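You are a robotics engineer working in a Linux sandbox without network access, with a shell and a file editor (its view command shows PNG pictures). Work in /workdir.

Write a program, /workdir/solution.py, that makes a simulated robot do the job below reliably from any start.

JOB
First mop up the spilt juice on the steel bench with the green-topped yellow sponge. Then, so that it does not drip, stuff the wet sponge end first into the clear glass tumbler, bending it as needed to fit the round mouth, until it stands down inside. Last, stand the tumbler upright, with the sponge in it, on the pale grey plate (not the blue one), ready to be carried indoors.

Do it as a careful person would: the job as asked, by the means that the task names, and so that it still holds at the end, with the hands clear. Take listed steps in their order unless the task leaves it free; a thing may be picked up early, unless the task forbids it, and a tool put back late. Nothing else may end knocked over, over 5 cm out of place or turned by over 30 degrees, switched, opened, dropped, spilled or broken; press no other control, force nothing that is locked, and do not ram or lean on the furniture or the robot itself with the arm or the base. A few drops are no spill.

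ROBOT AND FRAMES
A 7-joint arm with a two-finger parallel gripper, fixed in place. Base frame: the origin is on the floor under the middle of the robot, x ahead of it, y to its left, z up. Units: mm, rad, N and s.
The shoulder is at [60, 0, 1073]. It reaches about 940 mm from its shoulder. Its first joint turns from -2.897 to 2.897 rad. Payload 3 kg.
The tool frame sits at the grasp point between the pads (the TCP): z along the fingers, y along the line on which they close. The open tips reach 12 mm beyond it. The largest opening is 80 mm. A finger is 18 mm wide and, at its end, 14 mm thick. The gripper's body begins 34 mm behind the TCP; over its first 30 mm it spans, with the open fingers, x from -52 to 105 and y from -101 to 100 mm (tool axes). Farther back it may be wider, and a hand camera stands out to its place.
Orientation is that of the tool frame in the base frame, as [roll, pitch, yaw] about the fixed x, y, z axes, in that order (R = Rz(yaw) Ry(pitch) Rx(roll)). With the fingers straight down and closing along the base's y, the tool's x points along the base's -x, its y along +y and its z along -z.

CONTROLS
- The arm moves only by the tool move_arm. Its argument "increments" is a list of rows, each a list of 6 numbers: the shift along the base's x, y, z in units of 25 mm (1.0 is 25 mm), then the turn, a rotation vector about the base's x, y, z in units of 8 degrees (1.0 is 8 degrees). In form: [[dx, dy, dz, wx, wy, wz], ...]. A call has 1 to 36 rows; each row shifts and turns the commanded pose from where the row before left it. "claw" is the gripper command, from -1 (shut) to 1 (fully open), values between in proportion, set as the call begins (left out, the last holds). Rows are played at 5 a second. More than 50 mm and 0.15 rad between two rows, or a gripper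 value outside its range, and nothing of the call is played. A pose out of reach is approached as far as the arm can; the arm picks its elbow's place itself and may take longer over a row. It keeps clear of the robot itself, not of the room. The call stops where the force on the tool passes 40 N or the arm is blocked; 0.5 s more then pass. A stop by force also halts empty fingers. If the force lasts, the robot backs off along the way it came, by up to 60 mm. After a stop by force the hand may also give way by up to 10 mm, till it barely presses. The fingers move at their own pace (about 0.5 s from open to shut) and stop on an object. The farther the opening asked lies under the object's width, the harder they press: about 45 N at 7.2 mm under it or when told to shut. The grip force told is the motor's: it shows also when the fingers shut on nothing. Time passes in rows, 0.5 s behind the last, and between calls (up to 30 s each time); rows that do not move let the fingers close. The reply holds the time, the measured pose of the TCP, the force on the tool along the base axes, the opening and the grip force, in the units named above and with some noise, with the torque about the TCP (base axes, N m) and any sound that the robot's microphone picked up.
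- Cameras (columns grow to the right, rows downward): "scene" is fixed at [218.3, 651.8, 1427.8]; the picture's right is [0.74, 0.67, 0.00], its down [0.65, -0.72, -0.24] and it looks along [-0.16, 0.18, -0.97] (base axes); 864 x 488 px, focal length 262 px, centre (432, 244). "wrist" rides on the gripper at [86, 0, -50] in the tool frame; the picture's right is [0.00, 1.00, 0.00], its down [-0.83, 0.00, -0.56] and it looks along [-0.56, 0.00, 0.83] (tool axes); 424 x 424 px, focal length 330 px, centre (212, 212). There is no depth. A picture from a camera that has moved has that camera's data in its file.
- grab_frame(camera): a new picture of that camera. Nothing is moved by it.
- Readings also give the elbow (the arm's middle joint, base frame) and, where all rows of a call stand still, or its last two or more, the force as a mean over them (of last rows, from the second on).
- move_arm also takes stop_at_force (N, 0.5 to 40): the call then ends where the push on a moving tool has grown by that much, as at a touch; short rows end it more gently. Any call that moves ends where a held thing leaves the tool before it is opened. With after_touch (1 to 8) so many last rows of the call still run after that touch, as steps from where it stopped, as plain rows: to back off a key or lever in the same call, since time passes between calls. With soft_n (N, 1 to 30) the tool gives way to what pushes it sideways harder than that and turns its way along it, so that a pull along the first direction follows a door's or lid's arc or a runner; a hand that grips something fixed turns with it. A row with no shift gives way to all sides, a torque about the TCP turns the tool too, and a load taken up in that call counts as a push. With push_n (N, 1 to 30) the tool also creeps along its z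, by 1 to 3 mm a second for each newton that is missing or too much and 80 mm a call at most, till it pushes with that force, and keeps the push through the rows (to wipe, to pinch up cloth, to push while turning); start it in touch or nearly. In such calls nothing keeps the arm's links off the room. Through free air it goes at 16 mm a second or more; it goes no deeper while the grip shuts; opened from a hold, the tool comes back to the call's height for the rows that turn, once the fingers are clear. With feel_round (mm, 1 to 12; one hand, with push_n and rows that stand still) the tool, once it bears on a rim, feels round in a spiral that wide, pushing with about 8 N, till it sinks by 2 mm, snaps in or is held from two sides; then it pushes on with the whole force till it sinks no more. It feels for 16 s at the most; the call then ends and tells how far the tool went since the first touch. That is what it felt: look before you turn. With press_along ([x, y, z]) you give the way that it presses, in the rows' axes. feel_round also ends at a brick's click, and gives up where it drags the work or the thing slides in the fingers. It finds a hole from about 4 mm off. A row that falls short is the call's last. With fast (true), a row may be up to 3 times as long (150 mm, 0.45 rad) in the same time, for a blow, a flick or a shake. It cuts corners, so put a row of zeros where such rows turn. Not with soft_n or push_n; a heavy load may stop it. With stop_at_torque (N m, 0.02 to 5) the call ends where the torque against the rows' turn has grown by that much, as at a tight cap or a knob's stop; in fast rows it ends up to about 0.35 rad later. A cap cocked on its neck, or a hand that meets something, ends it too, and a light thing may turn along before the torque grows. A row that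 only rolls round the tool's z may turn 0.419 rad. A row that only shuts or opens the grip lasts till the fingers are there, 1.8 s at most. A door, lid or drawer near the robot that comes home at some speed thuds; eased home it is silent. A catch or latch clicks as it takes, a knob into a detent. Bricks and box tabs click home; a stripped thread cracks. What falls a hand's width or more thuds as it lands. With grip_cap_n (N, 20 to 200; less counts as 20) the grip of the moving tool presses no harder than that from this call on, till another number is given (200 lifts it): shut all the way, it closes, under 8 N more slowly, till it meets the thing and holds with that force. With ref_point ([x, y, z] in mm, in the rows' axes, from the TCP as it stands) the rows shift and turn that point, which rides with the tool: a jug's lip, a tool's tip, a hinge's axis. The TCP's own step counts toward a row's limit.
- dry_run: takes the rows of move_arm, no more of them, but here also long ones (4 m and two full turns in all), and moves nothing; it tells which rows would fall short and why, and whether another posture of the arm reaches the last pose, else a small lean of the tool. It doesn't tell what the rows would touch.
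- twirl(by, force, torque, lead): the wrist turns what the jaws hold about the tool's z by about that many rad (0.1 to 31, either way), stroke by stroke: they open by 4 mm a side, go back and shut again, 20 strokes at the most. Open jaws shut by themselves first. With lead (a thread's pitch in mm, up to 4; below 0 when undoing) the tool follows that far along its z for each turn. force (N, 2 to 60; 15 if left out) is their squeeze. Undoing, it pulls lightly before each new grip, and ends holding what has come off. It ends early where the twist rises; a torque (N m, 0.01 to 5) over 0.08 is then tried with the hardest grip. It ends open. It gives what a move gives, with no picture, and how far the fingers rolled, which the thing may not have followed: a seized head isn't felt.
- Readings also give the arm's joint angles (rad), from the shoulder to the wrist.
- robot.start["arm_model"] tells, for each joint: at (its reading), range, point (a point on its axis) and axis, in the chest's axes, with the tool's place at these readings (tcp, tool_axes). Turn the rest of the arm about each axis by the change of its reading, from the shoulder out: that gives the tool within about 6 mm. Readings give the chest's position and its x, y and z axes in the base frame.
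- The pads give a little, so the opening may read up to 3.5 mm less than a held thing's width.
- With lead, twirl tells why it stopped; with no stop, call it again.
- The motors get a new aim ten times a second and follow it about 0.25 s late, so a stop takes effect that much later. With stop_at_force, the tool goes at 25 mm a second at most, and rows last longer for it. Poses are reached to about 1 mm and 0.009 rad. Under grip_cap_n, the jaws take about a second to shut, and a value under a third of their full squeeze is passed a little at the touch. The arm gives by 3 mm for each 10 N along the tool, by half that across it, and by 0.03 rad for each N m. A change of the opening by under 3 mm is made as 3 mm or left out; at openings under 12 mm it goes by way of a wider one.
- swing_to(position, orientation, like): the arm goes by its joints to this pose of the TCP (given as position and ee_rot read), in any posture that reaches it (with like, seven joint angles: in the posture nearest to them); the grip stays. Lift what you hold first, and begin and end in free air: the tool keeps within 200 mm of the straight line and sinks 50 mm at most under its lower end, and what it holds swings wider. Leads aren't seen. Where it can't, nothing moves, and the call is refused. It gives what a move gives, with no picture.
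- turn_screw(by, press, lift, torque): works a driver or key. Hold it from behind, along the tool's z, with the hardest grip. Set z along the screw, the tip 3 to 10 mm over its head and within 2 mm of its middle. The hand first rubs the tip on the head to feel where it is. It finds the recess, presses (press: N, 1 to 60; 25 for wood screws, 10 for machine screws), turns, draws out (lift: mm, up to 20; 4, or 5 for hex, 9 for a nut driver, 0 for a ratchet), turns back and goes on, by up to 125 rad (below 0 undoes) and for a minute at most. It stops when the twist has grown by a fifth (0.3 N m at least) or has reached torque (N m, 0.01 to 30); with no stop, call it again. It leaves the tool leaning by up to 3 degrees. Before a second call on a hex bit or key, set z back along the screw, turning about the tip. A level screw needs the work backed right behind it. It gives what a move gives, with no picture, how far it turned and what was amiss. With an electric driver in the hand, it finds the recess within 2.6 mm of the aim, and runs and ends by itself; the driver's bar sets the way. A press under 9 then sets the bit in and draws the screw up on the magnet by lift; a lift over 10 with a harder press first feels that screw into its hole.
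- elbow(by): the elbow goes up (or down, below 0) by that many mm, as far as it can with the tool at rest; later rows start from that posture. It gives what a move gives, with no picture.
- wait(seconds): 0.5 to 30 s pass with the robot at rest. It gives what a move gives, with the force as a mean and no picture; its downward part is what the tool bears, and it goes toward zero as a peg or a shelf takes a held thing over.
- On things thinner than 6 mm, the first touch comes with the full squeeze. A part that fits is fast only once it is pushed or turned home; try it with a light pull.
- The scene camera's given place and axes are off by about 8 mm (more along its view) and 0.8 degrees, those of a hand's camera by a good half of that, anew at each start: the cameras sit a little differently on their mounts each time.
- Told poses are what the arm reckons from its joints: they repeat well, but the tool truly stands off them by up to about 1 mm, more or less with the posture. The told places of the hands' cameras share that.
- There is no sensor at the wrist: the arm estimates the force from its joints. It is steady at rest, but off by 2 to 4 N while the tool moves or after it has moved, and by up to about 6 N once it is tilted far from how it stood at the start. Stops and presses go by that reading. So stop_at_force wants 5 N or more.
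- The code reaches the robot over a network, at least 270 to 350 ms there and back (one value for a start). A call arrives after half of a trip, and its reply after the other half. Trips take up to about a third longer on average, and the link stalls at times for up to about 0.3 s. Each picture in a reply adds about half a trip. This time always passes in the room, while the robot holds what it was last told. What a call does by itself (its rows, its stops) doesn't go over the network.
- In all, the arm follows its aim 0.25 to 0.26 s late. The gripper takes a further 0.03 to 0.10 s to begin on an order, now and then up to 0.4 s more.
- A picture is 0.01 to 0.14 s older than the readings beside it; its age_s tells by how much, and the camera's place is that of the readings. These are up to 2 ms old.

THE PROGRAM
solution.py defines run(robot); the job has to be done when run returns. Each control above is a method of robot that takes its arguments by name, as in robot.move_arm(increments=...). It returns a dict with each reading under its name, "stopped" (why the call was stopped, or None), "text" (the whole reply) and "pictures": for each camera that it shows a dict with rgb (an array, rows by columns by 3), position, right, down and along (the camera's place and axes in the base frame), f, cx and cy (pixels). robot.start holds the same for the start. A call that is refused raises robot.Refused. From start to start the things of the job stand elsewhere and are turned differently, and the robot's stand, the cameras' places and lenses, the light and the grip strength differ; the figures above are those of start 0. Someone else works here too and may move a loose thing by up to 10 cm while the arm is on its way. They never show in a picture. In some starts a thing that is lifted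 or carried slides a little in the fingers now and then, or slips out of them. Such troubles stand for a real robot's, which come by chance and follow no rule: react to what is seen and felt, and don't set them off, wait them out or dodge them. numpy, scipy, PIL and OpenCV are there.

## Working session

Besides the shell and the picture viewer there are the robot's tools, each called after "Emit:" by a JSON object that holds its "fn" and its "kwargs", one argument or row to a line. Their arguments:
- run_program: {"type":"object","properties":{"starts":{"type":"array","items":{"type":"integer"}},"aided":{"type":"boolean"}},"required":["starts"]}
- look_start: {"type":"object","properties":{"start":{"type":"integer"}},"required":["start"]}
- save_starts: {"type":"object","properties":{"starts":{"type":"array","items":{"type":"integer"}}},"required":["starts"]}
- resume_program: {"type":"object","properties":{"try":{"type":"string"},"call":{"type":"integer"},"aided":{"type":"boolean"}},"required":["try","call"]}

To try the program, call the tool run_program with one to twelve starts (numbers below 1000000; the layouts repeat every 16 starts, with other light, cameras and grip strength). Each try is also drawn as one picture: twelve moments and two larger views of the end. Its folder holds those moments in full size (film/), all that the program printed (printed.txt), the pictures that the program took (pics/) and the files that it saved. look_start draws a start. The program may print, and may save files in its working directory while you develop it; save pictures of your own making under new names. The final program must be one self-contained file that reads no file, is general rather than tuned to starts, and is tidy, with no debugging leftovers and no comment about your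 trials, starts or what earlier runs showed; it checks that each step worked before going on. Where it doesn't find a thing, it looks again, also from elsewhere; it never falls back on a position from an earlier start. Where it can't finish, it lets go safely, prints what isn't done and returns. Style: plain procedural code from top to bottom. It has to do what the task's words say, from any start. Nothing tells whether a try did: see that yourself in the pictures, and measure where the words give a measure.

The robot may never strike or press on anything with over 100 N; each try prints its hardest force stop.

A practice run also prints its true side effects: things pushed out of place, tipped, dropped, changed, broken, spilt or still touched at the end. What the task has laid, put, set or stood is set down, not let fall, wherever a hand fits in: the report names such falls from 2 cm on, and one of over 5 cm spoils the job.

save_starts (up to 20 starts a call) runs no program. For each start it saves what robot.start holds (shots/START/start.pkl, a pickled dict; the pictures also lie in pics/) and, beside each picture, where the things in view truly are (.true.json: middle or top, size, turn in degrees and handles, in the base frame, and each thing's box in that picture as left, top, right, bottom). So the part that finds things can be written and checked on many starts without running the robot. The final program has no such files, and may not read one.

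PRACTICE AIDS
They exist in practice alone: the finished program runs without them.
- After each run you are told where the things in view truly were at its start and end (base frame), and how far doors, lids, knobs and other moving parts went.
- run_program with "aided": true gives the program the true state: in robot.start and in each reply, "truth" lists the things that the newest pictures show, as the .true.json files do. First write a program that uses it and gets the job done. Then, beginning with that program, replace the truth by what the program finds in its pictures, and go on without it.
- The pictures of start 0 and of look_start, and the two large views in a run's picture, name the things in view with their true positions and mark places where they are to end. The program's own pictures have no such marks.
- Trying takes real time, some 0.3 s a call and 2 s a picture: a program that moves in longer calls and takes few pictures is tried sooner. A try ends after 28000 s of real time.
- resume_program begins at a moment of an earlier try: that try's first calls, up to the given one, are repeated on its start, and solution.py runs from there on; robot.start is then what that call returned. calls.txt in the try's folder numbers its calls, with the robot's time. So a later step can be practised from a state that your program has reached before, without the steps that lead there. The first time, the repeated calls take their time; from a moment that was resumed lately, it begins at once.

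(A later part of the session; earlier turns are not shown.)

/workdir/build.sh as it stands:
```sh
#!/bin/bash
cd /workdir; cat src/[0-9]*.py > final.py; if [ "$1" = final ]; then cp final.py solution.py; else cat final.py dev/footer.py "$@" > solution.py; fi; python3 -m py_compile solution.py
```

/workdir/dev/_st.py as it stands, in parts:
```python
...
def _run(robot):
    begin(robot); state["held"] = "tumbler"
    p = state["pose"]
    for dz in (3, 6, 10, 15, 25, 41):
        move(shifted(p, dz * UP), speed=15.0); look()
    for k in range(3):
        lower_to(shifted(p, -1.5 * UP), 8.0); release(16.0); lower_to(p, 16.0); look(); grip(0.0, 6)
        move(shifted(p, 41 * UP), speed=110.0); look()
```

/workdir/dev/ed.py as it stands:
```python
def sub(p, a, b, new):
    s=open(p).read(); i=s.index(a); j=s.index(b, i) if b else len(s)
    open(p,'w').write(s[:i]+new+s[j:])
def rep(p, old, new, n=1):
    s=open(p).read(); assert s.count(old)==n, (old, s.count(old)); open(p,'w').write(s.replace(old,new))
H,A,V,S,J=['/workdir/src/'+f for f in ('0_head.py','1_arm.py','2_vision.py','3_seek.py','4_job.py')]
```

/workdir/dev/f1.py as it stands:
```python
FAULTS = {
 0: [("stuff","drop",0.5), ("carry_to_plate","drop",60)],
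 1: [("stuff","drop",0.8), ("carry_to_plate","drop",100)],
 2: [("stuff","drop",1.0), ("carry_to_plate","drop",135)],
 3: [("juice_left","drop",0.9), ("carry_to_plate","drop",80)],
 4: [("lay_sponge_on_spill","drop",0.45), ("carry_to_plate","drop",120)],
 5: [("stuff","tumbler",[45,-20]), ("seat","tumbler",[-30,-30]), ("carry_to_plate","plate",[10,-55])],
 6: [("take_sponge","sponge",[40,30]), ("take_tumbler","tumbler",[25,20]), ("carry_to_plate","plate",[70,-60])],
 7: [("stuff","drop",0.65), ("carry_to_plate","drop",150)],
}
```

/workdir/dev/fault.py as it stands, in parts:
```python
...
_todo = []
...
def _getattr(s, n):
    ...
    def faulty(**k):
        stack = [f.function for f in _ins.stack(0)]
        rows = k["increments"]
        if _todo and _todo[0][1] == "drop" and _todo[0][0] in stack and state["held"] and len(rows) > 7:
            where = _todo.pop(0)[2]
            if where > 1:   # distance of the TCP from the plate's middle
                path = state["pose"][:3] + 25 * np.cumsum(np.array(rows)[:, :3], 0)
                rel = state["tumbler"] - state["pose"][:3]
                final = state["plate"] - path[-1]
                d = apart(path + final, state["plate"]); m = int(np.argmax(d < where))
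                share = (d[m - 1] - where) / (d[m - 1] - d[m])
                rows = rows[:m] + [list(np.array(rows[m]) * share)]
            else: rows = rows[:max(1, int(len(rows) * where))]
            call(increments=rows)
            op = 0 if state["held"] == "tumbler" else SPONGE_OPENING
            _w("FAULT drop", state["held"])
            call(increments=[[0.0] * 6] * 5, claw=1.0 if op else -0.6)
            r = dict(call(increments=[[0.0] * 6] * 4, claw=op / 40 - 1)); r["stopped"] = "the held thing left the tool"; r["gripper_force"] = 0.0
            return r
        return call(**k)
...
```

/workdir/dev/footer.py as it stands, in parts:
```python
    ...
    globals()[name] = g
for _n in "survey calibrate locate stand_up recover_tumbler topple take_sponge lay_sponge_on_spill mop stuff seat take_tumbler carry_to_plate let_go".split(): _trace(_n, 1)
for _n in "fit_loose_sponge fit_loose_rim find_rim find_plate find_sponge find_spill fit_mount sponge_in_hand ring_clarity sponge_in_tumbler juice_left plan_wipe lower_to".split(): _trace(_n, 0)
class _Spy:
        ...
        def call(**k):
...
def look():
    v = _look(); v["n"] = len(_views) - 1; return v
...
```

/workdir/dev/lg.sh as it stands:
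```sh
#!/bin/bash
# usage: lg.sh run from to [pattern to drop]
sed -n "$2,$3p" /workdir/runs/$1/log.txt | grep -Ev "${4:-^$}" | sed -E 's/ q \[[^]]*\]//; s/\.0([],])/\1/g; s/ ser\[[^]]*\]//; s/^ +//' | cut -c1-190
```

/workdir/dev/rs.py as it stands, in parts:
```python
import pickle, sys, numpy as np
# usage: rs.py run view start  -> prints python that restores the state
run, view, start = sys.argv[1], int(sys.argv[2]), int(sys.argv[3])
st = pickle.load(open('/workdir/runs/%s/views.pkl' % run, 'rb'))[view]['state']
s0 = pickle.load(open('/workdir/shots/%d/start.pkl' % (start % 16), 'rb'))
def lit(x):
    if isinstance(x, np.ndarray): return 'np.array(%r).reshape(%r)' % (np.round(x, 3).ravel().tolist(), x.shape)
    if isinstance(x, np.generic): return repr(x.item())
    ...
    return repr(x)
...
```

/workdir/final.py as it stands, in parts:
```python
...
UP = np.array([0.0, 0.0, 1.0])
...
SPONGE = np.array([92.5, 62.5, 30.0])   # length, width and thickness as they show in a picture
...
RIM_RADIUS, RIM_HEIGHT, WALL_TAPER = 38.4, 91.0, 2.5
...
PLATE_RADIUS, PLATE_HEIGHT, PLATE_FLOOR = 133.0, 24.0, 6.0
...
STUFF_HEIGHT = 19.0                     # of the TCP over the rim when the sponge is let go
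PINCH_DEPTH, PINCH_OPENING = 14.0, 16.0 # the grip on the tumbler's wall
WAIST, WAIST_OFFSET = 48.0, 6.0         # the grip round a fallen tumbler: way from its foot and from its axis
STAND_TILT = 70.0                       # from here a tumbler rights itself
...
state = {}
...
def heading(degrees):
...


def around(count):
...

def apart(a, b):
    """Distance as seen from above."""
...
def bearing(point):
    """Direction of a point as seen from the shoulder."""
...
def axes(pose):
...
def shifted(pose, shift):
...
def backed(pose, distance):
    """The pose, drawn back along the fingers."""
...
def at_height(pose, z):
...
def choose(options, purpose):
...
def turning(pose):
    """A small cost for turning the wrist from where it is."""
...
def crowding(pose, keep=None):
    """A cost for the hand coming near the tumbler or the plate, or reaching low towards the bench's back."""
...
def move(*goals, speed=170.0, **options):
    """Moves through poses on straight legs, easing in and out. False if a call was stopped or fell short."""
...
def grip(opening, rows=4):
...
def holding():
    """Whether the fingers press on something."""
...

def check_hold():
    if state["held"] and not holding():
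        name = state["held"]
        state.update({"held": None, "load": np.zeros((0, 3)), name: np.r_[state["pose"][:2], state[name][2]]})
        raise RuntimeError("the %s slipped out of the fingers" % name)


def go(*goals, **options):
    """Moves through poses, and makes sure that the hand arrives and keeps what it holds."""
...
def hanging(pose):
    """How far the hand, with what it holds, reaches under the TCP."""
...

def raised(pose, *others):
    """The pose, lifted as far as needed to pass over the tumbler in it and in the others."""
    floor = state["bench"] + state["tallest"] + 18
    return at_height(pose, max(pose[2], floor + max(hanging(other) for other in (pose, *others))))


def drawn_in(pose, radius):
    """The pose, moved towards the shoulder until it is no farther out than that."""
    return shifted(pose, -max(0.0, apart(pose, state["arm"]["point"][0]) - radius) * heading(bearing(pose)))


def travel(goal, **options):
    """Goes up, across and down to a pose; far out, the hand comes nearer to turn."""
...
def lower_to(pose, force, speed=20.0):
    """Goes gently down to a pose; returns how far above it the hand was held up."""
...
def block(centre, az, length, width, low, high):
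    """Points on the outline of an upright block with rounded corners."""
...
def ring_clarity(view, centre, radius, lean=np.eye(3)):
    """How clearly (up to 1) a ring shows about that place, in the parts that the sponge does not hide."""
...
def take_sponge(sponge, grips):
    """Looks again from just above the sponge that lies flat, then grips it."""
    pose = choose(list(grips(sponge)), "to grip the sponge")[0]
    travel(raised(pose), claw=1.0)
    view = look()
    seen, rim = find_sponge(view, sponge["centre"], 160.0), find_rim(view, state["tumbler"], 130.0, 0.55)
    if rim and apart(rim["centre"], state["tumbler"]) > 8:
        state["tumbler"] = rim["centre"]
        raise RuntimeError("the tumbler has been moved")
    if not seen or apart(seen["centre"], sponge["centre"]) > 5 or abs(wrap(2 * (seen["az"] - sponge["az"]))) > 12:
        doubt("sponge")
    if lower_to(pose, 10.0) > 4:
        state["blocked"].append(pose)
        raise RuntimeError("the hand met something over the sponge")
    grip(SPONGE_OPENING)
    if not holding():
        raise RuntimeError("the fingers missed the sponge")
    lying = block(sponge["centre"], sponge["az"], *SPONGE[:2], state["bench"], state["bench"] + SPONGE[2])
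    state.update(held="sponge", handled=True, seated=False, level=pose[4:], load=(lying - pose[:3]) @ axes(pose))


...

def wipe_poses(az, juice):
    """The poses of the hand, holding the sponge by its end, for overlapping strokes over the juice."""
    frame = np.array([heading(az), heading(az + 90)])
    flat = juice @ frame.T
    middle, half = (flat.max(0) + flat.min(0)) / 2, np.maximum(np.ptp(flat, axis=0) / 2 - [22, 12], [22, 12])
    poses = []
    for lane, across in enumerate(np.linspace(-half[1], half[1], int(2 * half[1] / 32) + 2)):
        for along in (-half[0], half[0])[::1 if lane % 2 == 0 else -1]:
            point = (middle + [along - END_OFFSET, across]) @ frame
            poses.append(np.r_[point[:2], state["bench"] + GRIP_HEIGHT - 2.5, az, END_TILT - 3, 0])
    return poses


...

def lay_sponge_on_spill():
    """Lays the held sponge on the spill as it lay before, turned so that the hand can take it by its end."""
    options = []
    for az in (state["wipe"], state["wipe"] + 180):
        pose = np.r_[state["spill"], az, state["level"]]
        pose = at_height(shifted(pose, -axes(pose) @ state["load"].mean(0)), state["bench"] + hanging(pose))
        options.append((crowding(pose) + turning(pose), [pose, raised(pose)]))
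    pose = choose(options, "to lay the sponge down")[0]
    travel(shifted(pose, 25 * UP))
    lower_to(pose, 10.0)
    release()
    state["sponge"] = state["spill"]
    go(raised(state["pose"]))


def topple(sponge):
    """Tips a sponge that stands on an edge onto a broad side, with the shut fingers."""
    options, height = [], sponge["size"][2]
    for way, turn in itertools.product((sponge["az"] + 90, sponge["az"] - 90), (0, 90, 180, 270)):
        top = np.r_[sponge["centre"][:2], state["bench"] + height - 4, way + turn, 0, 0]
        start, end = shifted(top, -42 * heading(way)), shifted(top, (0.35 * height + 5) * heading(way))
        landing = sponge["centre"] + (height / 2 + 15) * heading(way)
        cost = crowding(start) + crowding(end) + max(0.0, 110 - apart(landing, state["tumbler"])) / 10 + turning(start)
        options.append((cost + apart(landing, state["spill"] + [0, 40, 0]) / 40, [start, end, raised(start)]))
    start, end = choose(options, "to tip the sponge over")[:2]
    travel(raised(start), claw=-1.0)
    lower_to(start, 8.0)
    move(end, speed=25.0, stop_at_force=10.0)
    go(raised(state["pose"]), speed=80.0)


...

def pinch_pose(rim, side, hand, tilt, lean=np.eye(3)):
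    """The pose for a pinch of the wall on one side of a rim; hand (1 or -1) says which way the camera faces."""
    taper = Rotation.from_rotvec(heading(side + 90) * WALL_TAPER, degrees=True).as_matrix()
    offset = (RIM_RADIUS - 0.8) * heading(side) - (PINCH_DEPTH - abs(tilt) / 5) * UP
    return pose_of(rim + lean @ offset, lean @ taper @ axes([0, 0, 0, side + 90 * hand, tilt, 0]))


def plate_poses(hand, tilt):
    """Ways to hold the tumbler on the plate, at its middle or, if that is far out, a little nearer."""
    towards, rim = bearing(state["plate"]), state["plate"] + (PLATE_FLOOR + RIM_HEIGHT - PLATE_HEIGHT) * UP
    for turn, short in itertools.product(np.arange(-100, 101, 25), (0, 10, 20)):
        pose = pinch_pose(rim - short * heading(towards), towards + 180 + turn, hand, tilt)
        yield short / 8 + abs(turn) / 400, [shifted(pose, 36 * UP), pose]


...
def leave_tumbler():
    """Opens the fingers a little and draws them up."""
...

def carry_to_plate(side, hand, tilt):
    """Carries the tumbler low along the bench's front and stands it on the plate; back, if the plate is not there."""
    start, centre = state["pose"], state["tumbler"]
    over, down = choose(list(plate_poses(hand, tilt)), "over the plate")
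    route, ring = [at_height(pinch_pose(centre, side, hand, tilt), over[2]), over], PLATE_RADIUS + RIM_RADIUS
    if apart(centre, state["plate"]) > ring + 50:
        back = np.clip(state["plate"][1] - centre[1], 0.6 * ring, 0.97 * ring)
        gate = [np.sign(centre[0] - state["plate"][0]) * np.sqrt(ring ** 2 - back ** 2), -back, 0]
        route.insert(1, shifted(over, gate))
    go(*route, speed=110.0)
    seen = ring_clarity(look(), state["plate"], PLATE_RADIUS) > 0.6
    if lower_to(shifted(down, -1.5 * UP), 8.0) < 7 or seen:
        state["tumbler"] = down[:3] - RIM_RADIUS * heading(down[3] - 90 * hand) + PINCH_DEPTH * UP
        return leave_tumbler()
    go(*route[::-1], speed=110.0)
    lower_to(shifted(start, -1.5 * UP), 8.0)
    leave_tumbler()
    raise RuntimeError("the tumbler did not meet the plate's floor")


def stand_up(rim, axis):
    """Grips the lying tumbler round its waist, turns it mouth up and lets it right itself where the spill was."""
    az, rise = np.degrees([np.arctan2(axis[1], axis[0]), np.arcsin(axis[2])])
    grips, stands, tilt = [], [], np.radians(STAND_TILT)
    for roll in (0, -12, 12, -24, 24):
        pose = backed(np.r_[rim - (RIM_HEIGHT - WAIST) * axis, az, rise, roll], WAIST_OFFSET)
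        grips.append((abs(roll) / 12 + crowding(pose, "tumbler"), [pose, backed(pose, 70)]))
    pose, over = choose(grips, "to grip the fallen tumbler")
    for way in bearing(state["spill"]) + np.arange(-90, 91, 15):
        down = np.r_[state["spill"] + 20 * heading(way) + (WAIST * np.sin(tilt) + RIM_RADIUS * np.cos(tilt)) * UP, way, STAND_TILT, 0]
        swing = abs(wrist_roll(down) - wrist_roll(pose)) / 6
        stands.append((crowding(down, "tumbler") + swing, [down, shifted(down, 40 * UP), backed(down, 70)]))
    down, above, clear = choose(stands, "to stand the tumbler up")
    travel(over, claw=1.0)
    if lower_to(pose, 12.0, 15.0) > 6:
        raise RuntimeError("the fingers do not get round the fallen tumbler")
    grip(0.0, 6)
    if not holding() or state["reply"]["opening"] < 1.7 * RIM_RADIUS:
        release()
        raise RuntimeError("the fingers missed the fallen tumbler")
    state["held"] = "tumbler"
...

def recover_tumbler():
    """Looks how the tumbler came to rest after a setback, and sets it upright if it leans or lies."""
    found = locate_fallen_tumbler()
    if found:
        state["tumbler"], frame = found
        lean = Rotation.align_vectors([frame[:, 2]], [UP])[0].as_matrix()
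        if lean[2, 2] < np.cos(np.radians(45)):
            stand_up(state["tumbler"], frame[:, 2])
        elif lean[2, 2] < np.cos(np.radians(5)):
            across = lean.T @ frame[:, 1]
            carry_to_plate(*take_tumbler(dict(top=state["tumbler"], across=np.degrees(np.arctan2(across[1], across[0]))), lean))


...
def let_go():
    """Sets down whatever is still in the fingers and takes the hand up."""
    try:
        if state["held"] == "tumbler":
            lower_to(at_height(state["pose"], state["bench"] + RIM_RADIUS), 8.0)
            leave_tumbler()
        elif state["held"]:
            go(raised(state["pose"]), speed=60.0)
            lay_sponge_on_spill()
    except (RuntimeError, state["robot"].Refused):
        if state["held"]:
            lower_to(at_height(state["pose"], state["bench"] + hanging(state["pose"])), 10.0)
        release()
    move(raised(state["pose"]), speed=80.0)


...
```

```bash
cd /workdir && sed -E 's/ q \[[^]]*\]//; s/\.0([],])/\1/g; s/^ +//; s/ ser\[[^]]*\]//' runs/017_start54/log.txt | cut -c1-130 | head -50
```

```text
c1 move_arm n=3 t=244.1 [385.8, 506.5, 938.4] az38 tl-0 F [1.1, -0.4, 0.1] op 4.3 gf 44.5   
c2 look #0 spo[363, 536, 919] tum[363, 535, 907] tilt1
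c3 move_arm n=4 t=246.3 [386.7, 506.6, 944.9] az37 tl0 F [0.4, 0.2, 0.4] op 4.3 gf 44.5   
c4 look #1 spo[364, 536, 925] tum[364, 535, 913]
c5 move_arm n=3 t=248.2 [385.9, 506.9, 946.9] az37 tl0 F [0.4, 0.6, 0.2] op 4.0 gf 44.1   
c6 look #2 spo[362, 536, 927] tum[362, 535, 915] tilt3
c7 move_arm n=4 t=250.3 [386.6, 506.6, 952.2] az38 tl0 F [0.7, 0.7, 0] op 4.0 gf 43.9   
c8 look #3 spo[363, 536, 933] tum[363, 535, 920] tilt3
c9 move_arm n=6 t=252.7 [386.4, 506.6, 962.3] az38 tl0 F [1.5, -0.4, -0.5] op 4.0 gf 43.9   
c10 look #4 spo[362, 536, 943] tum[362, 534, 930] tilt3
c11 move_arm n=8 t=255.6 [386.6, 507.1, 978.1] az37 tl0 F [1.2, 0.8, -0.4] op 4.0 gf 44.0   
c12 look #5 spo[363, 536, 958] tum[363, 535, 946] tilt3
c13 move_arm n=13 t=259.5 [386.5, 506.6, 939] az37 tl1 F [2.2, -1.6, 5.9] op 4.0 gf 43.4   
= lower_to  3.20
c14 move_arm n=4 t=261.7 [387, 507.1, 939.7] az37 tl1 F [2.3, 0.5, 3.9] op 16.1 gf 0.1   
c15 move_arm n=3 t=263.1 [385.2, 506.2, 935.3] az38 tl-0 F [1.3, 0.5, 5.2] op 16.1 gf 0.1   
= lower_to  -2.00
c16 look #6 spo[359, 541, 918] tum[360, 540, 906]
c17 move_arm n=6 t=265.7 [385.2, 506.3, 935.5] az38 tl-0 F [1.1, -0.8, 6.5] op 4.3 gf 44.3   
c18 move_arm n=4 t=267.3 [386, 506.5, 976.1] az38 tl0 F [3.6, -0.7, -1.4] op 4.3 gf 44.3   
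c19 look #7 spo[363, 536, 959] tum[364, 535, 947] tilt1
c20 move_arm n=13 t=271.2 [386.7, 507.1, 937.7] az38 tl0 F [2.3, -0.6, 2] op 4.0 gf 43.9   
= lower_to  1.90
c21 move_arm n=4 t=273.4 [386.8, 507.1, 938.5] az38 tl0 F [3.2, -0.8, 3.1] op 15.8 gf 0.0   
c22 move_arm n=3 t=274.8 [386, 506.2, 935.7] az37 tl-0 F [3.5, -0.3, 3] op 15.8 gf 0.1   
= lower_to  -1.60
c23 look #8 spo[359, 541, 918] tum[360, 540, 906]
c24 move_arm n=6 t=277.5 [385.7, 506.4, 935.9] az38 tl-0 F [2.7, -1.5, 3.5] op 4.3 gf 44.2   
c25 move_arm n=4 t=279.1 [386, 506.8, 977.8] az37 tl-0 F [1.3, 0.5, -2.5] op 4.3 gf 44.1   
c26 look #9 spo[363, 537, 959] tum[364, 535, 947] tilt1
c27 move_arm n=13 t=282.9 [386.6, 507, 936.5] az38 tl0 F [1.2, 2.1, 2] op 4.3 gf 44.4   
= lower_to  0.70
c28 move_arm n=4 t=284.7 [386.6, 507.2, 936.5] az38 tl0 F [1.4, 2.5, 4.9] op 16.4 gf 0.2   
c29 move_arm n=3 t=286.1 [386.1, 506.2, 936.8] az38 tl0 F [1, 2.6, 3.8] op 16.4 gf 0.1   
= lower_to  -0.50
c30 look #10 spo[359, 541, 918] tum[360, 540, 906]
c31 move_arm n=6 t=288.8 [386.2, 506.3, 937.1] az38 tl0 F [0.4, 2.1, 5.5] op 4.0 gf 44.0   
c32 move_arm n=4 t=290.4 [385.7, 507, 977.6] az37 tl-0 F [2.1, 0.4, -2.3] op 4.0 gf 43.8   
c33 look #11 spo[363, 537, 958] tum[363, 536, 946] tilt1
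```

```bash
cd /workdir && python3 - <<'E'
import sys; sys.path.insert(0,'dev')
from ed import *
rep(H,"PINCH_DEPTH, PINCH_OPENING = 14.0, 16.0 # the grip on the tumbler's wall\n","PINCH_DEPTH, PINCH_OPENING = 16.0, 16.0 # the grip on the tumbler's wall\nCARRY, CROSSING = 40.0, 58.0            # heights of the tumbler's foot over the bench; it may slide down in the fingers\n")
sub(A,'def raised','def drawn_in','''def raised(pose, *others):
    """The pose, lifted as far as needed to pass over the things of the job in it and in the others."""
    floor = state["bench"] + (CROSSING if state["held"] == "tumbler" else state["tallest"] + 18)
    return at_height(pose, max(pose[2], floor + max(hanging(other) for other in (pose, *others))))


''')
rep(A,'''def check_hold():''','''def take_hold(name, points, level):
    """Notes what the fingers hold, its outline, and the tilt and roll of the hand in which it is to be set down."""
    state.update(held=name, level=level, load=(points - state["pose"][:3]) @ axes(state["pose"]))


def release(opening=80.0):
    state.update(held=None, load=np.zeros((0, 3)))
    grip(opening)


def check_hold():''')
sub(J,'    lying = block(sponge','def wipe_poses','''    take_hold("sponge", block(sponge["centre"], sponge["az"], *SPONGE[:2], state["bench"], state["bench"] + SPONGE[2]), pose[4:])
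    state.update(handled=True, seated=False)


''')
sub(J,'def lay_sponge_on_spill','def topple','''def lower_onto_spill(headings, spare=0.0):
    """Brings the held thing down on the spill's place, with the hand at the easiest of some headings."""
    name, options = state["held"], []
    for az in headings:
        pose = np.r_[state["spill"], az, state["level"]]
        pose = at_height(shifted(pose, -axes(pose) @ state["load"].mean(0)), state["bench"] + hanging(pose))
        options.append((crowding(pose, name) + turning(pose), [pose, raised(pose)]))
    pose = choose(options, "to set the %s down" % name)[0]
    travel(shifted(pose, 32 * UP))
    lower_to(shifted(pose, -spare * UP), 9.0)
    state[name] = state["spill"] + RIM_HEIGHT * UP * (name == "tumbler")


def lay_sponge_on_spill():
    """Lays the held sponge on the spill as it lay before, turned so that the hand can take it by its end."""
    lower_onto_spill([state["wipe"], state["wipe"] + 180])
    release()
    go(raised(state["pose"]))


''')
rep(J,'''[shifted(pose, 36 * UP), pose]''','''[shifted(pose, (CROSSING - PLATE_FLOOR) * UP), pose]''')
rep(J,'''    state["held"] = "tumbler"
    return side, hand, tilt''','''    take_hold("tumbler", tumbler_outline(lean), pinch_pose(state["tumbler"], side, hand, tilt)[4:])
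    return side, hand, tilt''')
rep(J,'''def pinch_pose''','''def tumbler_outline(lean):
    return state["tumbler"] + np.vstack([RIM_RADIUS * around(24), (RIM_RADIUS - 3) * around(24) - RIM_HEIGHT * UP]) @ lean.T


def pinch_pose''')
sub(J,'def carry_to_plate','def recover_tumbler','''def carry_to_plate(side, hand, tilt):
    """Carries the tumbler low along the bench's front, lifts it over the plate's brim and stands it in the middle."""
    centre, ring = state["tumbler"], PLATE_RADIUS + RIM_RADIUS + 12
    over, down = choose(list(plate_poses(hand, tilt)), "over the plate")
    route = [at_height(pinch_pose(centre, side, hand, tilt), over[2]), over]
    if apart(centre, state["plate"]) > ring + 40:
        back = np.clip(state["plate"][1] - centre[1], 0.6 * ring, 0.97 * ring)
        gate = shifted(over, [np.sign(centre[0] - state["plate"][0]) * np.sqrt(ring ** 2 - back ** 2), -back, 0])
        route = [shifted(pose, (CARRY - CROSSING) * UP) for pose in (route[0], gate)] + [gate, over]
    go(route[0], speed=25.0)
    go(*route[1:], speed=110.0)
    seen = ring_clarity(look(), state["plate"], PLATE_RADIUS) > 0.6
    if lower_to(shifted(down, -2.5 * UP), 8.0) > 8 and not seen:
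        raise RuntimeError("the tumbler did not meet the plate's floor")
    state["tumbler"] = down[:3] - RIM_RADIUS * heading(down[3] - 90 * hand) + PINCH_DEPTH * UP
    leave_tumbler()


def stand_up(lean):
    """Grips the lying tumbler round its waist, turns it mouth up and lets it right itself on the spill's place."""
    axis, options = lean @ UP, []
    az, rise = np.degrees([np.arctan2(axis[1], axis[0]), np.arcsin(axis[2])])
    for roll in (0, -12, 12, -24, 24):
        pose = backed(np.r_[state["tumbler"] - (RIM_HEIGHT - WAIST) * axis, az, rise, roll], WAIST_OFFSET)
        options.append((abs(roll) / 12 + crowding(pose, "tumbler"), [pose, backed(pose, 70)]))
    pose, over = choose(options, "to grip the fallen tumbler")
    travel(over, claw=1.0)
    if lower_to(pose, 12.0, 15.0) > 6:
        raise RuntimeError("the fingers do not get round the fallen tumbler")
    grip(0.0, 6)
    if not holding() or state["reply"]["opening"] < 1.7 * RIM_RADIUS:
        release()
        raise RuntimeError("the fingers missed the fallen tumbler")
    take_hold("tumbler", tumbler_outline(lean), [STAND_TILT, 0.0])
    go(raised(state["pose"]), speed=25.0)
    lower_onto_spill(bearing(state["spill"]) + np.arange(-90, 91, 15), 12.0)
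    release()
    go(backed(state["pose"], 70), speed=20.0)


''')
rep(J,'stand_up(state["tumbler"], frame[:, 2])','stand_up(lean)')
rep(J,'''            lower_to(at_height(state["pose"], state["bench"] + RIM_RADIUS), 8.0)
            leave_tumbler()''','''            lower_onto_spill(state["pose"][3] + np.arange(0, 360, 30), 6.0)
            leave_tumbler()''')
rep(J,'''            lower_to(at_height(state["pose"], state["bench"] + hanging(state["pose"])), 10.0)
        release()''','''            move(at_height(state["pose"], state["bench"] + hanging(state["pose"])), speed=20.0, stop_at_force=10.0)
        release()''')
rep('dev/footer.py','lay_sponge_on_spill','lay_sponge_on_spill lower_onto_spill')
E
python3 dev/rs.py 014_start54 36 54 > dev/_st.py; ./build.sh dev/_st.py; grep -n "def release" -A3 src/*.py; grep -n "hasattr\|robot.start" dev/_st.py | cut -c1-100
```

```text
src/1_arm.py:202:def release(opening=80.0):
src/1_arm.py-203-    state.update(held=None, load=np.zeros((0, 3)))
src/1_arm.py-204-    grip(opening)
src/1_arm.py-205-
6:    robot.start = dict(robot.start); robot.start.update(_S0)
```

Emit:
{"fn": "resume_program", "kwargs": {
  "try": "014_start54",
  "call": 105,
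  "aided": true
}}

```text
start 54: the program ran to its end; ended at 1060 s after 382 calls; force stops 0; side effects: sponge on the floor; glass broken; glass was dropped, not set down; picture: runs/018_start54/film.png
truly, at the start (base frame, mm): sponge middle [492.0, 497.0, 876.0]; glass top [367.0, 534.0, 872.0], turned 69.0 degrees; tumbler middle [367.0, 534.0, 906.0], turned 69.0 degrees; serving plate middle [-6.0, 745.0, 872.0], turned 0.0 degrees
truly, at the end (base frame, mm): tumbler middle [8782.0, 7749.0, -60033.0], turned -137.0 degrees; serving plate middle [-6.0, 747.0, 872.0], turned -1.0 degrees
truly, parts that move: smoker box lid turns from 0 (shut) to 110 (open) degrees: -0 at the start, -0 to -0 on the way, -0 at the end
Setback: the sponge is not to be seen
Setback: the sponge is not to be seen
Setback: the tumbler is not to be seen
Setback: the sponge is not to be seen
Setback: the tumbler is not to be seen
Setback: the sponge is not to be seen
Setback: the tumbler is not to be seen
Setback: the sponge is not to be seen
Setback: the tumbler is not to be seen
Setback: the sponge is not to be seen
Setback: the tumbler is not to be seen
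Setback: the sponge is not to be seen
Setback: the tumbler is not to be seen
Setback: the sponge is not to be seen
Setback: the tumbler is not to be seen
Setback: the sponge is not to be seen
Setback: the arm did not get there: stopped in row 14: the held thing left the tool; the commanded pose is now the measured one
Setback: the arm did not get there: stopped in row 8: the arm was blocked (arm near the robot's body); the commanded pose is now the measured one
Setback: the arm did not get there: stopped in row 2: the arm was blocked (arm near the robot's body); the commanded pose is now the measured one
Setback: the arm did not get there: stopped in row 2: the arm was blocked (arm near the robot's body); the commanded pose is now the measured one
Not done: standing the tumbler on the grey plate.
```

```bash
cd /workdir && dev/lg.sh 018_start54 1 120 | cut -c1-200
```

```text
> locate t=251.7 (plate)
c1 move_arm n=11 t=254.7 [-53.4, 714, 1200.5] az35 tl27 F [1.3, -1.3, -1.3] op 4.0 gf 43.7   
c2 look #0 spo[-67, 749, 1180] tum[-62, 750, 1169] tilt23
= find_plate view#0 {centre:[-9.5, 742.3, 884.1], score:0.55}
> recover_tumbler t=254.7 
> locate t=254.7 (sponge)
c3 move_arm n=15 t=259.2 [309.8, 536.4, 1106.4] az1 tl27 F [2.6, -1.4, -0.9] op 4.0 gf 44.4   
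c4 look #1 spo[317, 573, 1085] tum[321, 571, 1074] tilt21
= find_sponge view#1 None
c5 move_arm n=7 t=262.1 [316, 562.6, 1207.1] az-30 tl27 F [0.8, 0.5, -2.8] op 4.0 gf 44.1   
c6 look #2 spo[341, 591, 1187] tum[344, 587, 1175] tilt21
= find_sponge view#2 None
c7 move_arm n=11 t=265.7 [14.6, 517, 1215] az-85 tl10 F [3.1, 1.1, -2] op 4.0 gf 43.9   
c8 look #3 spo[51, 520, 1193] tum[50, 519, 1181] tilt5
= find_sponge view#3 None
c9 move_arm n=10 t=269.0 [262.1, 501.6, 1215.5] az-112 tl10 F [2, 0.6, 0.4] op 4.0 gf 43.9   
c10 look #4 spo[296, 487, 1194] tum[294, 486, 1182] tilt5
= find_sponge view#4 {centre:[467.6, 614.9, 906.3], az:21.46, size:[62.5, 30, 92.5], score:0.28}
c11 move_arm n=18 t=274.2 [414.1, 618.4, 1122] az-3 tl27 F [2.3, 0.7, -3] op 4.0 gf 44.0   
c12 look #5 spo[424, 654, 1101] tum[429, 652, 1090] tilt21
= find_sponge view#5 None
c13 move_arm n=21 t=279.7 [469.7, 453.1, 1215.6] az-132 tl5 F [1.6, 1.8, -1.3] op 4.0 gf 43.4   
c14 look #6 spo[498, 429, 1194] tum[496, 431, 1181] tilt3
= find_sponge view#6 None
c15 move_arm n=17 t=284.5 [379.1, 553.2, 1215.2] az-30 tl20 F [2.4, 0.5, -0.3] op 4.0 gf 43.6   
c16 look #7 spo[402, 583, 1194] tum[404, 580, 1182] tilt15
= find_sponge view#7 None
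c17 move_arm n=11 t=288.1 [116.5, 637.6, 1215.9] az-4 tl20 F [3, 0, -0.8] op 4.0 gf 43.7   
c18 look #8 spo[125, 674, 1194] tum[128, 672, 1182] tilt14
= find_sponge view#8 None
c19 move_arm n=10 t=291.5 [-144.7, 564.3, 1215.1] az-10 tl15 F [2.2, 0.1, -1.1] op 4.0 gf 43.6   
c20 look #9 spo[-135, 600, 1193] tum[-133, 598, 1181] tilt10
= find_sponge view#9 None
c21 move_arm n=24 t=297.7 [567.6, 355, 1214.8] az-145 tl-0 F [1.5, -0.3, -0.5] op 4.0 gf 44.4   
c22 look #10 spo[591, 327, 1193] tum[591, 329, 1180] tilt7
= find_sponge view#10 None
c23 move_arm n=14 t=301.9 [171.7, 415.4, 1214.6] az-105 tl20 F [1, -0.6, -2.3] op 4.0 gf 43.8   
c24 look #11 spo[206, 401, 1193] tum[203, 398, 1181] tilt15
= find_sponge view#11 None
PRINT Setback: the sponge is not to be seen
> let_go t=301.9 
> locate t=301.9 (plate)
c25 move_arm n=22 t=307.9 [-54.1, 711.1, 1200.4] az35 tl27 F [2.4, 0.3, -1.7] op 4.0 gf 43.7   
c26 look #12 spo[-69, 746, 1180] tum[-64, 747, 1169] tilt21
= find_plate view#12 {centre:[-12, 744.8, 884.1], score:0.51}
> recover_tumbler t=307.9 
> locate t=307.9 (sponge)
c27 move_arm n=15 t=312.2 [309.5, 535.8, 1106.7] az1 tl27 F [2.2, -0.3, -1.5] op 4.0 gf 43.9   
c28 look #13 spo[317, 572, 1086] tum[321, 571, 1075] tilt21
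= find_sponge view#13 None
c29 move_arm n=7 t=314.9 [316.9, 562.6, 1206.9] az-30 tl26 F [3.8, 0.6, -1.9] op 4.0 gf 44.5   
c30 look #14 spo[341, 591, 1186] tum[344, 587, 1175] tilt21
= find_sponge view#14 None
c31 move_arm n=11 t=318.5 [13.7, 517.8, 1215.9] az-85 tl10 F [2.4, 0.7, -0.9] op 4.0 gf 44.0   
c32 look #15 spo[51, 520, 1194] tum[49, 519, 1181] tilt5
= find_sponge view#15 None
c33 move_arm n=10 t=321.8 [263.3, 501, 1213.9] az-112 tl10 F [2.3, 0.5, -1.2] op 4.0 gf 43.9   
c34 look #16 spo[297, 486, 1192] tum[295, 486, 1180] tilt5
= find_sponge view#16 {centre:[472.9, 622.3, 891.3], az:26.83, size:[92.5, 30, 62.5], score:0.27}
c35 move_arm n=18 t=326.8 [418.3, 625.9, 1109.2] az-4 tl27 F [2.1, -1, -2.7] op 4.0 gf 44.2   
c36 look #17 spo[428, 662, 1089] tum[433, 660, 1077] tilt21
= find_sponge view#17 None
c37 move_arm n=21 t=332.3 [468, 453.5, 1215.6] az-132 tl5 F [0.5, 1.3, -0.9] op 4.0 gf 44.2   
c38 look #18 spo[496, 430, 1193] tum[495, 431, 1181] tilt3
= find_sponge view#18 None
c39 move_arm n=17 t=337.1 [380, 553.5, 1215.6] az-30 tl20 F [2.7, -1, -2] op 4.0 gf 44.4   
c40 look #19 spo[402, 583, 1194] tum[404, 580, 1182] tilt14
= find_sponge view#19 None
c41 move_arm n=11 t=340.6 [114.8, 637.3, 1214.5] az-5 tl20 F [3.5, 0.3, -1.3] op 4.0 gf 44.1   
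c42 look #20 spo[123, 673, 1193] tum[126, 671, 1181] tilt15
= find_sponge view#20 None
c43 move_arm n=10 t=344.0 [-145, 563.5, 1215.3] az-10 tl15 F [4.6, -0.5, -0.6] op 3.7 gf 44.4   
c44 look #21 spo[-135, 599, 1193] tum[-134, 597, 1181] tilt10
= find_sponge view#21 None
c45 move_arm n=24 t=350.4 [568.2, 356.8, 1215.3] az-145 tl-1 F [0.4, -1, -0.7] op 3.7 gf 43.6   
c46 look #22 spo[591, 328, 1193] tum[591, 330, 1181] tilt7
= find_sponge view#22 None
c47 move_arm n=14 t=354.6 [170.5, 415.8, 1215.4] az-105 tl20 F [2.9, 0.6, -0.1] op 3.7 gf 44.4   
c48 look #23 spo[205, 401, 1194] tum[203, 399, 1182] tilt15
= find_sponge view#23 None
PRINT Setback: the sponge is not to be seen
> let_go t=354.6 
> locate t=354.6 (plate)
c49 move_arm n=22 t=360.6 [-54.7, 713.3, 1201.4] az35 tl27 F [2.6, -1.5, -2.6] op 3.7 gf 44.0   
c50 look #24 spo[-70, 748, 1181] tum[-65, 749, 1169] tilt21
= find_plate view#24 {centre:[-9.5, 744.8, 884.1], score:0.56}
> locate t=360.6 (tumbler, 4.00)
c51 move_arm n=15 t=364.9 [315.9, 562.7, 1068.1] az-29 tl26 F [2, -1.2, -1.6] op 3.7 gf 44.2   
c52 look #25 spo[340, 591, 1047] tum[343, 588, 1035] tilt20
= find_rim view#25 None
c53 move_arm n=8 t=367.8 [316.3, 562.5, 1266.8] az-29 tl27 F [2.3, -1.4, -1.9] op 3.7 gf 43.9   
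c54 look #26 spo[341, 591, 1246] tum[344, 587, 1235] tilt21
= find_rim view#26 None
c55 move_arm n=12 t=371.7 [14.2, 519.3, 1215.4] az-85 tl10 F [3.1, -0.1, 0] op 3.7 gf 44.3   
c56 look #27 spo[51, 521, 1193] tum[50, 520, 1181] tilt5
= find_rim view#27 None
c57 move_arm n=10 t=375.6 [262.7, 500.2, 1215.4] az-112 tl10 F [1.6, 1.1, -1.6] op 3.7 gf 43.9   
c58 look #28 spo[296, 485, 1193] tum[294, 485, 1181] tilt5
= find_rim view#28 None
c59 move_arm n=9 t=379.4 [468.5, 452.9, 1215.3] az-132 tl5 F [2.9, 0.9, -0.7] op 3.7 gf 43.9   
c60 look #29 spo[496, 429, 1193] tum[495, 430, 1181] tilt4
= find_rim view#29 None
c61 move_arm n=17 t=384.8 [379.4, 554.5, 1215] az-30 tl20 F [1.5, -0.2, -2.7] op 3.7 gf 43.9   
c62 look #30 spo[403, 584, 1194] tum[404, 581, 1182] tilt14
= find_rim view#30 None
c63 move_arm n=11 t=388.8 [116, 638.2, 1215.1] az-5 tl20 F [3.2, -0.2, -1.9] op 3.7 gf 43.1   
c64 look #31 spo[125, 675, 1194] tum[127, 672, 1182] tilt14
= find_rim view#31 None
c65 move_arm n=10 t=392.7 [-145.2, 563.7, 1215.7] az-10 tl15 F [2.5, 0.1, -2.8] op 3.7 gf 44.5   
c66 look #32 spo[-135, 600, 1194] tum[-134, 597, 1181] tilt9
= find_rim view#32 None
c67 move_arm n=24 t=399.2 [568.3, 354.6, 1215.9] az-145 tl-0 F [1.6, -0.4, -1] op 3.7 gf 44.2   
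c68 look #33 spo[591, 325, 1194] tum[591, 328, 1181] tilt7
= find_rim view#33 None
c69 move_arm n=14 t=403.7 [170.7, 416.1, 1214.3] az-105 tl20 F [2.6, 0, -1.2] op 3.7 gf 44.2   
c70 look #34 spo[205, 402, 1193] tum[202, 399, 1181] tilt14
= find_rim view#34 None
PRINT Setback: the tumbler is not to be seen
> let_go t=403.7 
> locate t=403.7 (plate)
```

```bash
cd /workdir && grep -n "move_arm" runs/018_start54/log.txt | awk 'NR%12==0' | sed -E 's/ F \[[^]]*\]//' | cut -c1-150 | tail -14; grep -n -B7 -A8 "left the tool" runs/018_start54/log.txt | grep -E "move_arm|look" | sed -E 's/ F \[[^]]*\]//' | cut -c1-190 | head -24
```

```text
121: c71 move_arm n=22 t=410.0 [-54.2, 714.1, 1200.7] az35 tl27 op 3.7 gf 44.7 q [1.4, 0.5, 0.7, 1.2, -0.8, 1.5, -1.7]   
162: c95 move_arm n=22 t=461.9 [-56.2, 713.8, 1199.9] az35 tl27 op 3.7 gf 43.8 q [1.3, 0.6, 0.8, 1.2, -0.8, 1.5, -1.7]   
204:  c119 move_arm n=15 t=514.4 [316.2, 562.9, 1107.5] az-30 tl27 op 3.7 gf 44.4 q [0.8, 0.3, 0.5, 1.7, -0.6, 1.4, -1.1]   
243: c143 move_arm n=3 t=558.8 [-53.2, 714.1, 1200.8] az35 tl27 op 3.4 gf 43.9 q [1.3, 0.6, 0.8, 1.2, -0.9, 1.5, -1.7]   
285:  c167 move_arm n=14 t=611.4 [316.3, 562.5, 1107.7] az-29 tl27 op 3.4 gf 44.2 q [0.7, 0.3, 0.7, 1.7, -0.6, 1.4, -1.1]   
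325: c191 move_arm n=8 t=659.2 [316.4, 563.0, 1267.2] az-30 tl27 op 3.4 gf 43.8 q [0.8, 0.3, 0.7, 1.2, -0.7, 1.8, -1.3]   
366:  c215 move_arm n=15 t=710.7 [315.7, 563.0, 1106.8] az-29 tl27 op 3.4 gf 44.1 q [0.6, 0.3, 0.8, 1.7, -0.7, 1.4, -1.1]   
406: c239 move_arm n=8 t=758.6 [316.4, 563.2, 1267.6] az-29 tl27 op 3.4 gf 44.4 q [0.7, 0.4, 0.9, 1.2, -0.7, 1.8, -1.3]   
447:  c263 move_arm n=11 t=811.5 [14.9, 518.9, 1215.2] az-85 tl10 op 3.4 gf 44.5 q [0.6, -0.0, 1.0, 1.7, 0.0, 1.6, -0.0]   
487: c287 move_arm n=10 t=861.7 [263.3, 500.1, 1214.7] az-112 tl10 op 3.4 gf 44.8 q [0.3, 0.1, 0.9, 1.6, -0.1, 1.7, 0.0]   
528:  c311 move_arm n=8 t=909.9 [263.6, 687.3, 1123.3] az10 tl27 op 3.4 gf 44.9 q [0.6, 0.7, 1.2, 1.4, -1.1, 1.5, -1.5]   
568: c335 move_arm n=12 t=960.3 [14.7, 517.8, 1214.6] az-85 tl10 op 3.4 gf 44.7 q [-0.4, 0.0, 2.0, 1.7, -0.0, 1.6, 0.0]   
609:  c359 move_arm n=16 t=1013.0 [15.8, 517.9, 1215.9] az-85 tl10 op 3.1 gf 43.8 q [-0.4, 0.0, 2.1, 1.7, -0.0, 1.6, 0.0]   
650: c381 move_arm n=5 t=1058.3 [-29.1, 679.0, 1202.9] az20 tl26 op 0.0 gf 31.6 q [-0.8, -0.4, 2.5, 1.3, -0.2, 1.4, -1.8] stopped in row 2: the arm wa
636-  c377 move_arm n=14 t=1050.7 [170.9, 415.0, 1215.4] az-105 tl20 op 3.1 gf 44.4 q [-0.1, -0.6, 1.1, 1.8, 0.4, 1.9, -0.4]   
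637-  c378 look #188 spo[203.0, 393.0, 1178.0] tum[200.0, 389.0, 1165.0] tilt20 ser[-7.0, 744.0, 872.0]
642: c379 move_arm n=22 t=1054.7 [31.5, 599.8, 1205.9] az-17 tl24 op 0.0 gf 31.9 q [-0.6, -0.4, 2.1, 1.4, -0.1, 1.6, -1.3] stopped in row 14: the held thing left the tool; the commanded pose
646- c380 move_arm n=10 t=1057.1 [-27.9, 677.0, 1202.7] az19 tl26 op 0.0 gf 31.9 q [-0.8, -0.4, 2.5, 1.3, -0.2, 1.4, -1.7] stopped in row 8: the arm was blocked (arm near the robot's body); 
650- c381 move_arm n=5 t=1058.3 [-29.1, 679.0, 1202.9] az20 tl26 op 0.0 gf 31.6 q [-0.8, -0.4, 2.5, 1.3, -0.2, 1.4, -1.8] stopped in row 2: the arm was blocked (arm near the robot's body); t
```

```bash
cd /workdir && python3 - <<'E'
import sys; sys.path.insert(0,'dev')
from ed import *
rep('dev/fault.py','''if _todo and _todo[0][1] == "drop" and _todo[0][0] in stack and state["held"] and len(rows) > 7:''','''if _todo and _todo[0][1] == "drop" and _todo[0][0] in stack and state["held"] and len(rows) > 7 and (_todo[0][2] <= 1 or np.abs(np.array(rows)[:, :2].sum(0)).max() > 2):''')
sub('dev/fault.py','                rel = state','                share','''                R = axes(state["pose"]); off = R @ state["load"].mean(0)
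                turns = np.cumsum(np.array(rows)[:, 5]) * 8
                centres = path + np.array([Rotation.from_euler("z", a, degrees=True).apply(off) for a in turns])
                d = apart(centres, state["plate"]); m = int(np.argmax(d < where))
                if d[m] >= where or m == 0: _todo.insert(0, ("carry_to_plate", "drop", where)); return call(**k)
''')
rep('dev/fault.py','''claw=1.0 if op else -0.6)''','''claw=1.0 if op else -0.7)
            if not op: call(increments=[[0, 0, 1.0, 0, 0, 0]])''')
open('dev/f1.py','w').write('''FAULTS = {k: [("carry_to_plate", "drop", d)] for k, d in {0: 60, 1: 100, 2: 135, 3: 80, 4: 120, 5: 145, 6: 128, 7: 155, 8: 110, 9: 140, 10: 45, 11: 165, 12: 90, 13: 133, 14: 150, 15: 70}.items()}\n''')
E
./build.sh dev/fault.py dev/f1.py
```

```text
(no output)
```

Emit:
{"fn": "run_program", "kwargs": {
  "starts": [64,65,66,67,68,69,70,71],
  "aided": true
}}

```text
start 64: the program ran to its end; ended at 286 s after 118 calls; force stops 0; side effects: none; picture: runs/019_start64/film.png
truly, at the start (base frame, mm): sponge middle [598.0, 578.0, 876.0]; glass top [285.0, 437.0, 872.0], turned -97.0 degrees; tumbler middle [285.0, 437.0, 906.0], turned -97.0 degrees; serving plate middle [8.0, 771.0, 872.0], turned 78.0 degrees
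truly, at the end (base frame, mm): sponge middle [8.0, 774.0, 926.0]; tumbler middle [8.0, 773.0, 912.0], turned -125.0 degrees; serving plate middle [8.0, 771.0, 872.0], turned 78.0 degrees
truly, parts that move: smoker box lid turns from 0 (shut) to 110 (open) degrees: -0 at the start, -0 to -0 on the way, -0 at the end; left bench drawer slides from 0 (shut) to 380 (open) mm: 0 at the start, 0 to 0 on the way, 0 at the end
Setback: the tumbler slipped out of the fingers
Done: the juice is mopped up and the tumbler stands on the grey plate with the sponge in it.

start 65: the program ran to its end; ended at 256 s after 106 calls; force stops 0; side effects: none; picture: runs/019_start65/film.png
truly, at the start (base frame, mm): sponge middle [564.0, 498.0, 876.0]; glass top [450.0, 626.0, 872.0], turned -25.0 degrees; tumbler middle [450.0, 626.0, 906.0], turned -25.0 degrees; serving plate middle [147.0, 737.0, 872.0], turned -178.0 degrees
truly, at the end (base frame, mm): sponge middle [149.0, 742.0, 926.0]; tumbler middle [148.0, 741.0, 912.0], turned -51.0 degrees; serving plate middle [147.0, 737.0, 872.0], turned -178.0 degrees
truly, parts that move: smoker box lid turns from 0 (shut) to 110 (open) degrees: -0 at the start, -0 to -0 on the way, -0 at the end; left bench drawer slides from 0 (shut) to 380 (open) mm: 0 at the start, 0 to 0 on the way, 0 at the end
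Setback: the tumbler slipped out of the fingers
Done: the juice is mopped up and the tumbler stands on the grey plate with the sponge in it.

start 66: the program ran to its end; ended at 582 s after 273 calls; force stops 0; side effects: none; picture: runs/019_start66/film.png
truly, at the start (base frame, mm): sponge middle [543.0, 576.0, 876.0]; glass top [393.0, 611.0, 872.0], turned 97.0 degrees; tumbler middle [393.0, 611.0, 906.0], turned 97.0 degrees; serving plate middle [80.0, 700.0, 872.0], turned 0.0 degrees
truly, at the end (base frame, mm): sponge middle [83.0, 701.0, 926.0]; glass top [82.0, 701.0, 878.0], turned 74.0 degrees; tumbler middle [82.0, 701.0, 912.0], turned 74.0 degrees; serving plate middle [80.0, 700.0, 872.0], turned 0.0 degrees
truly, parts that move: smoker box lid turns from 0 (shut) to 110 (open) degrees: -0 at the start, -0 to -0 on the way, -0 at the end; left bench drawer slides from 0 (shut) to 380 (open) mm: 0 at the start, 0 to 0 on the way, 0 at the end; right bench drawer slides from 0 (shut) to 380 (open) mm: 0 at the start, 0 to 0 on the way, 0 at the end
Setback: the tumbler slipped out of the fingers
Setback: the sponge is not to be seen
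Setback: the tumbler is not to be seen
Setback: the sponge is not to be seen
Setback: the tumbler is not to be seen
Done: the juice is mopped up and the tumbler stands on the grey plate with the sponge in it.

start 67: the program ran to its end; ended at 359 s after 139 calls; force stops 0; side effects: none; picture: runs/019_start67/film.png
truly, at the start (base frame, mm): sponge middle [314.0, 533.0, 876.0]; glass top [428.0, 614.0, 872.0], turned 179.0 degrees; tumbler middle [428.0, 614.0, 906.0], turned 179.0 degrees; serving plate middle [77.0, 857.0, 872.0], turned 85.0 degrees; smoker box lid middle [430.0, 786.0, 908.0], turned to -0.0 degrees (shut 0.0, open 110.0); smoker box middle [430.0, 790.0, 883.0], turned 0.0 degrees
truly, at the end (base frame, mm): sponge middle [75.0, 862.0, 926.0]; tumbler middle [74.0, 862.0, 912.0], turned 110.0 degrees; serving plate middle [77.0, 857.0, 872.0], turned 85.0 degrees; hickory chunk middle [315.0, 990.0, 898.0], turned 90.0 degrees; water jug middle [60.0, 1140.0, 965.0], turned -40.0 degrees; hickory chunk middle [330.0, 975.0, 878.0], turned 0.0 degrees; wood chunk bowl middle [330.0, 990.0, 894.0], turned 0.0 degrees; smoker box lid middle [430.0, 786.0, 908.0], turned to -0.0 degrees (shut 0.0, open 110.0); hickory chunk middle [345.0, 991.0, 898.0], turned 90.0 degrees
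truly, parts that move: smoker box lid turns from 0 (shut) to 110 (open) degrees: -0 at the start, -0 to -0 on the way, -0 at the end; left bench drawer slides from 0 (shut) to 380 (open) mm: 0 at the start, 0 to 0 on the way, 0 at the end; grill cleaner bottle trigger turns from 0 (shut) to 20 (open) degrees: -0 at the start, -0 to -0 on the way, -0 at the end
Setback: the arm did not get there: stopped in row 5: the held thing left the tool; the commanded pose is now the measured one
Setback: the tumbler slipped out of the fingers
Done: the juice is mopped up and the tumbler stands on the grey plate with the sponge in it.

start 68: the program ran to its end; ended at 267 s after 107 calls; force stops 0; side effects: none; picture: runs/019_start68/film.png
truly, at the start (base frame, mm): sponge middle [423.0, 507.0, 876.0]; glass top [298.0, 565.0, 872.0], turned 67.0 degrees; tumbler middle [298.0, 565.0, 906.0], turned 67.0 degrees; serving plate middle [60.0, 731.0, 872.0], turned 4.0 degrees
truly, at the end (base frame, mm): sponge middle [56.0, 731.0, 926.0]; tumbler middle [56.0, 730.0, 912.0], turned 26.0 degrees; serving plate middle [60.0, 731.0, 872.0], turned 4.0 degrees; smoker box lid middle [430.0, 736.0, 908.0], turned to -0.0 degrees (shut 0.0, open 110.0); smoker box middle [430.0, 740.0, 883.0], turned 0.0 degrees; hickory chunk middle [330.0, 925.0, 878.0], turned 0.0 degrees; wood chunk bowl middle [330.0, 940.0, 894.0], turned 0.0 degrees
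truly, parts that move: smoker box lid turns from 0 (shut) to 110 (open) degrees: -0 at the start, -0 to -0 on the way, -0 at the end
Setback: the tumbler slipped out of the fingers
Done: the juice is mopped up and the tumbler stands on the grey plate with the sponge in it.

start 69: the program ran to its end; ended at 316 s after 120 calls; force stops 0; side effects: none; picture: runs/019_start69/film.png
truly, at the start (base frame, mm): sponge middle [556.0, 620.0, 876.0]; glass top [377.0, 679.0, 872.0], turned 138.0 degrees; tumbler middle [377.0, 679.0, 906.0], turned 138.0 degrees; serving plate middle [80.0, 800.0, 872.0], turned 0.0 degrees
truly, at the end (base frame, mm): sponge middle [81.0, 805.0, 926.0]; tumbler middle [81.0, 805.0, 912.0], turned -80.0 degrees; serving plate middle [81.0, 801.0, 872.0], turned -1.0 degrees
truly, parts that move: smoker box lid turns from 0 (shut) to 110 (open) degrees: -0 at the start, -0 to -0 on the way, -0 at the end; left bench drawer slides from 0 (shut) to 380 (open) mm: 0 at the start, 0 to 0 on the way, 0 at the end
Setback: the tumbler slipped out of the fingers
Done: the juice is mopped up and the tumbler stands on the grey plate with the sponge in it.

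start 70: the program ran to its end; ended at 273 s after 106 calls; force stops 0; side effects: none; picture: runs/019_start70/film.png
truly, at the start (base frame, mm): sponge middle [492.0, 497.0, 876.0]; glass top [367.0, 534.0, 872.0], turned 69.0 degrees; tumbler middle [367.0, 534.0, 906.0], turned 69.0 degrees; serving plate middle [-6.0, 745.0, 872.0], turned 0.0 degrees
truly, at the end (base frame, mm): sponge middle [-4.0, 745.0, 926.0]; glass top [-4.0, 744.0, 878.0], turned 37.0 degrees; tumbler middle [-4.0, 744.0, 912.0], turned 37.0 degrees; serving plate middle [-6.0, 745.0, 872.0], turned 0.0 degrees
truly, parts that move: smoker box lid turns from 0 (shut) to 110 (open) degrees: -0 at the start, -0 to -0 on the way, -0 at the end
Setback: the tumbler slipped out of the fingers
Done: the juice is mopped up and the tumbler stands on the grey plate with the sponge in it.

start 71: the program ran to its end; ended at 1400 s after 809 calls; force stops 0; side effects: glass tipped; picture: runs/019_start71/film.png
truly, at the start (base frame, mm): sponge middle [404.0, 573.0, 876.0]; glass top [282.0, 518.0, 872.0], turned -130.0 degrees; tumbler middle [282.0, 518.0, 906.0], turned -130.0 degrees; serving plate middle [45.0, 747.0, 872.0], turned -93.0 degrees
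truly, at the end (base frame, mm): sponge middle [86.0, 491.0, 898.0]; glass top [80.0, 540.0, 896.0], turned -173.0 degrees; tumbler middle [84.0, 507.0, 898.0], turned -173.0 degrees; serving plate middle [45.0, 747.0, 872.0], turned -94.0 degrees
truly, parts that move: smoker box lid turns from 0 (shut) to 110 (open) degrees: -0 at the start, -0 to -0 on the way, -0 at the end; left bench drawer slides from 0 (shut) to 380 (open) mm: 0 at the start, 0 to 0 on the way, 0 at the end
Setback: the tumbler slipped out of the fingers
Setback: the sponge is not to be seen
Setback: the tumbler is not to be seen
Setback: the sponge is not to be seen
Setback: the tumbler is not to be seen
Setback: the sponge is not to be seen
Setback: the tumbler is not to be seen
Setback: the sponge is not to be seen
Setback: the tumbler is not to be seen
Setback: the sponge is not to be seen
Setback: the tumbler is not to be seen
Setback: the sponge is not to be seen
Setback: the tumbler is not to be seen
Setback: the sponge is not to be seen
Setback: the tumbler is not to be seen
Setback: the sponge is not to be seen
Setback: the tumbler is not to be seen
Setback: the sponge is not to be seen
Not done: standing the tumbler on the grey plate.
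```

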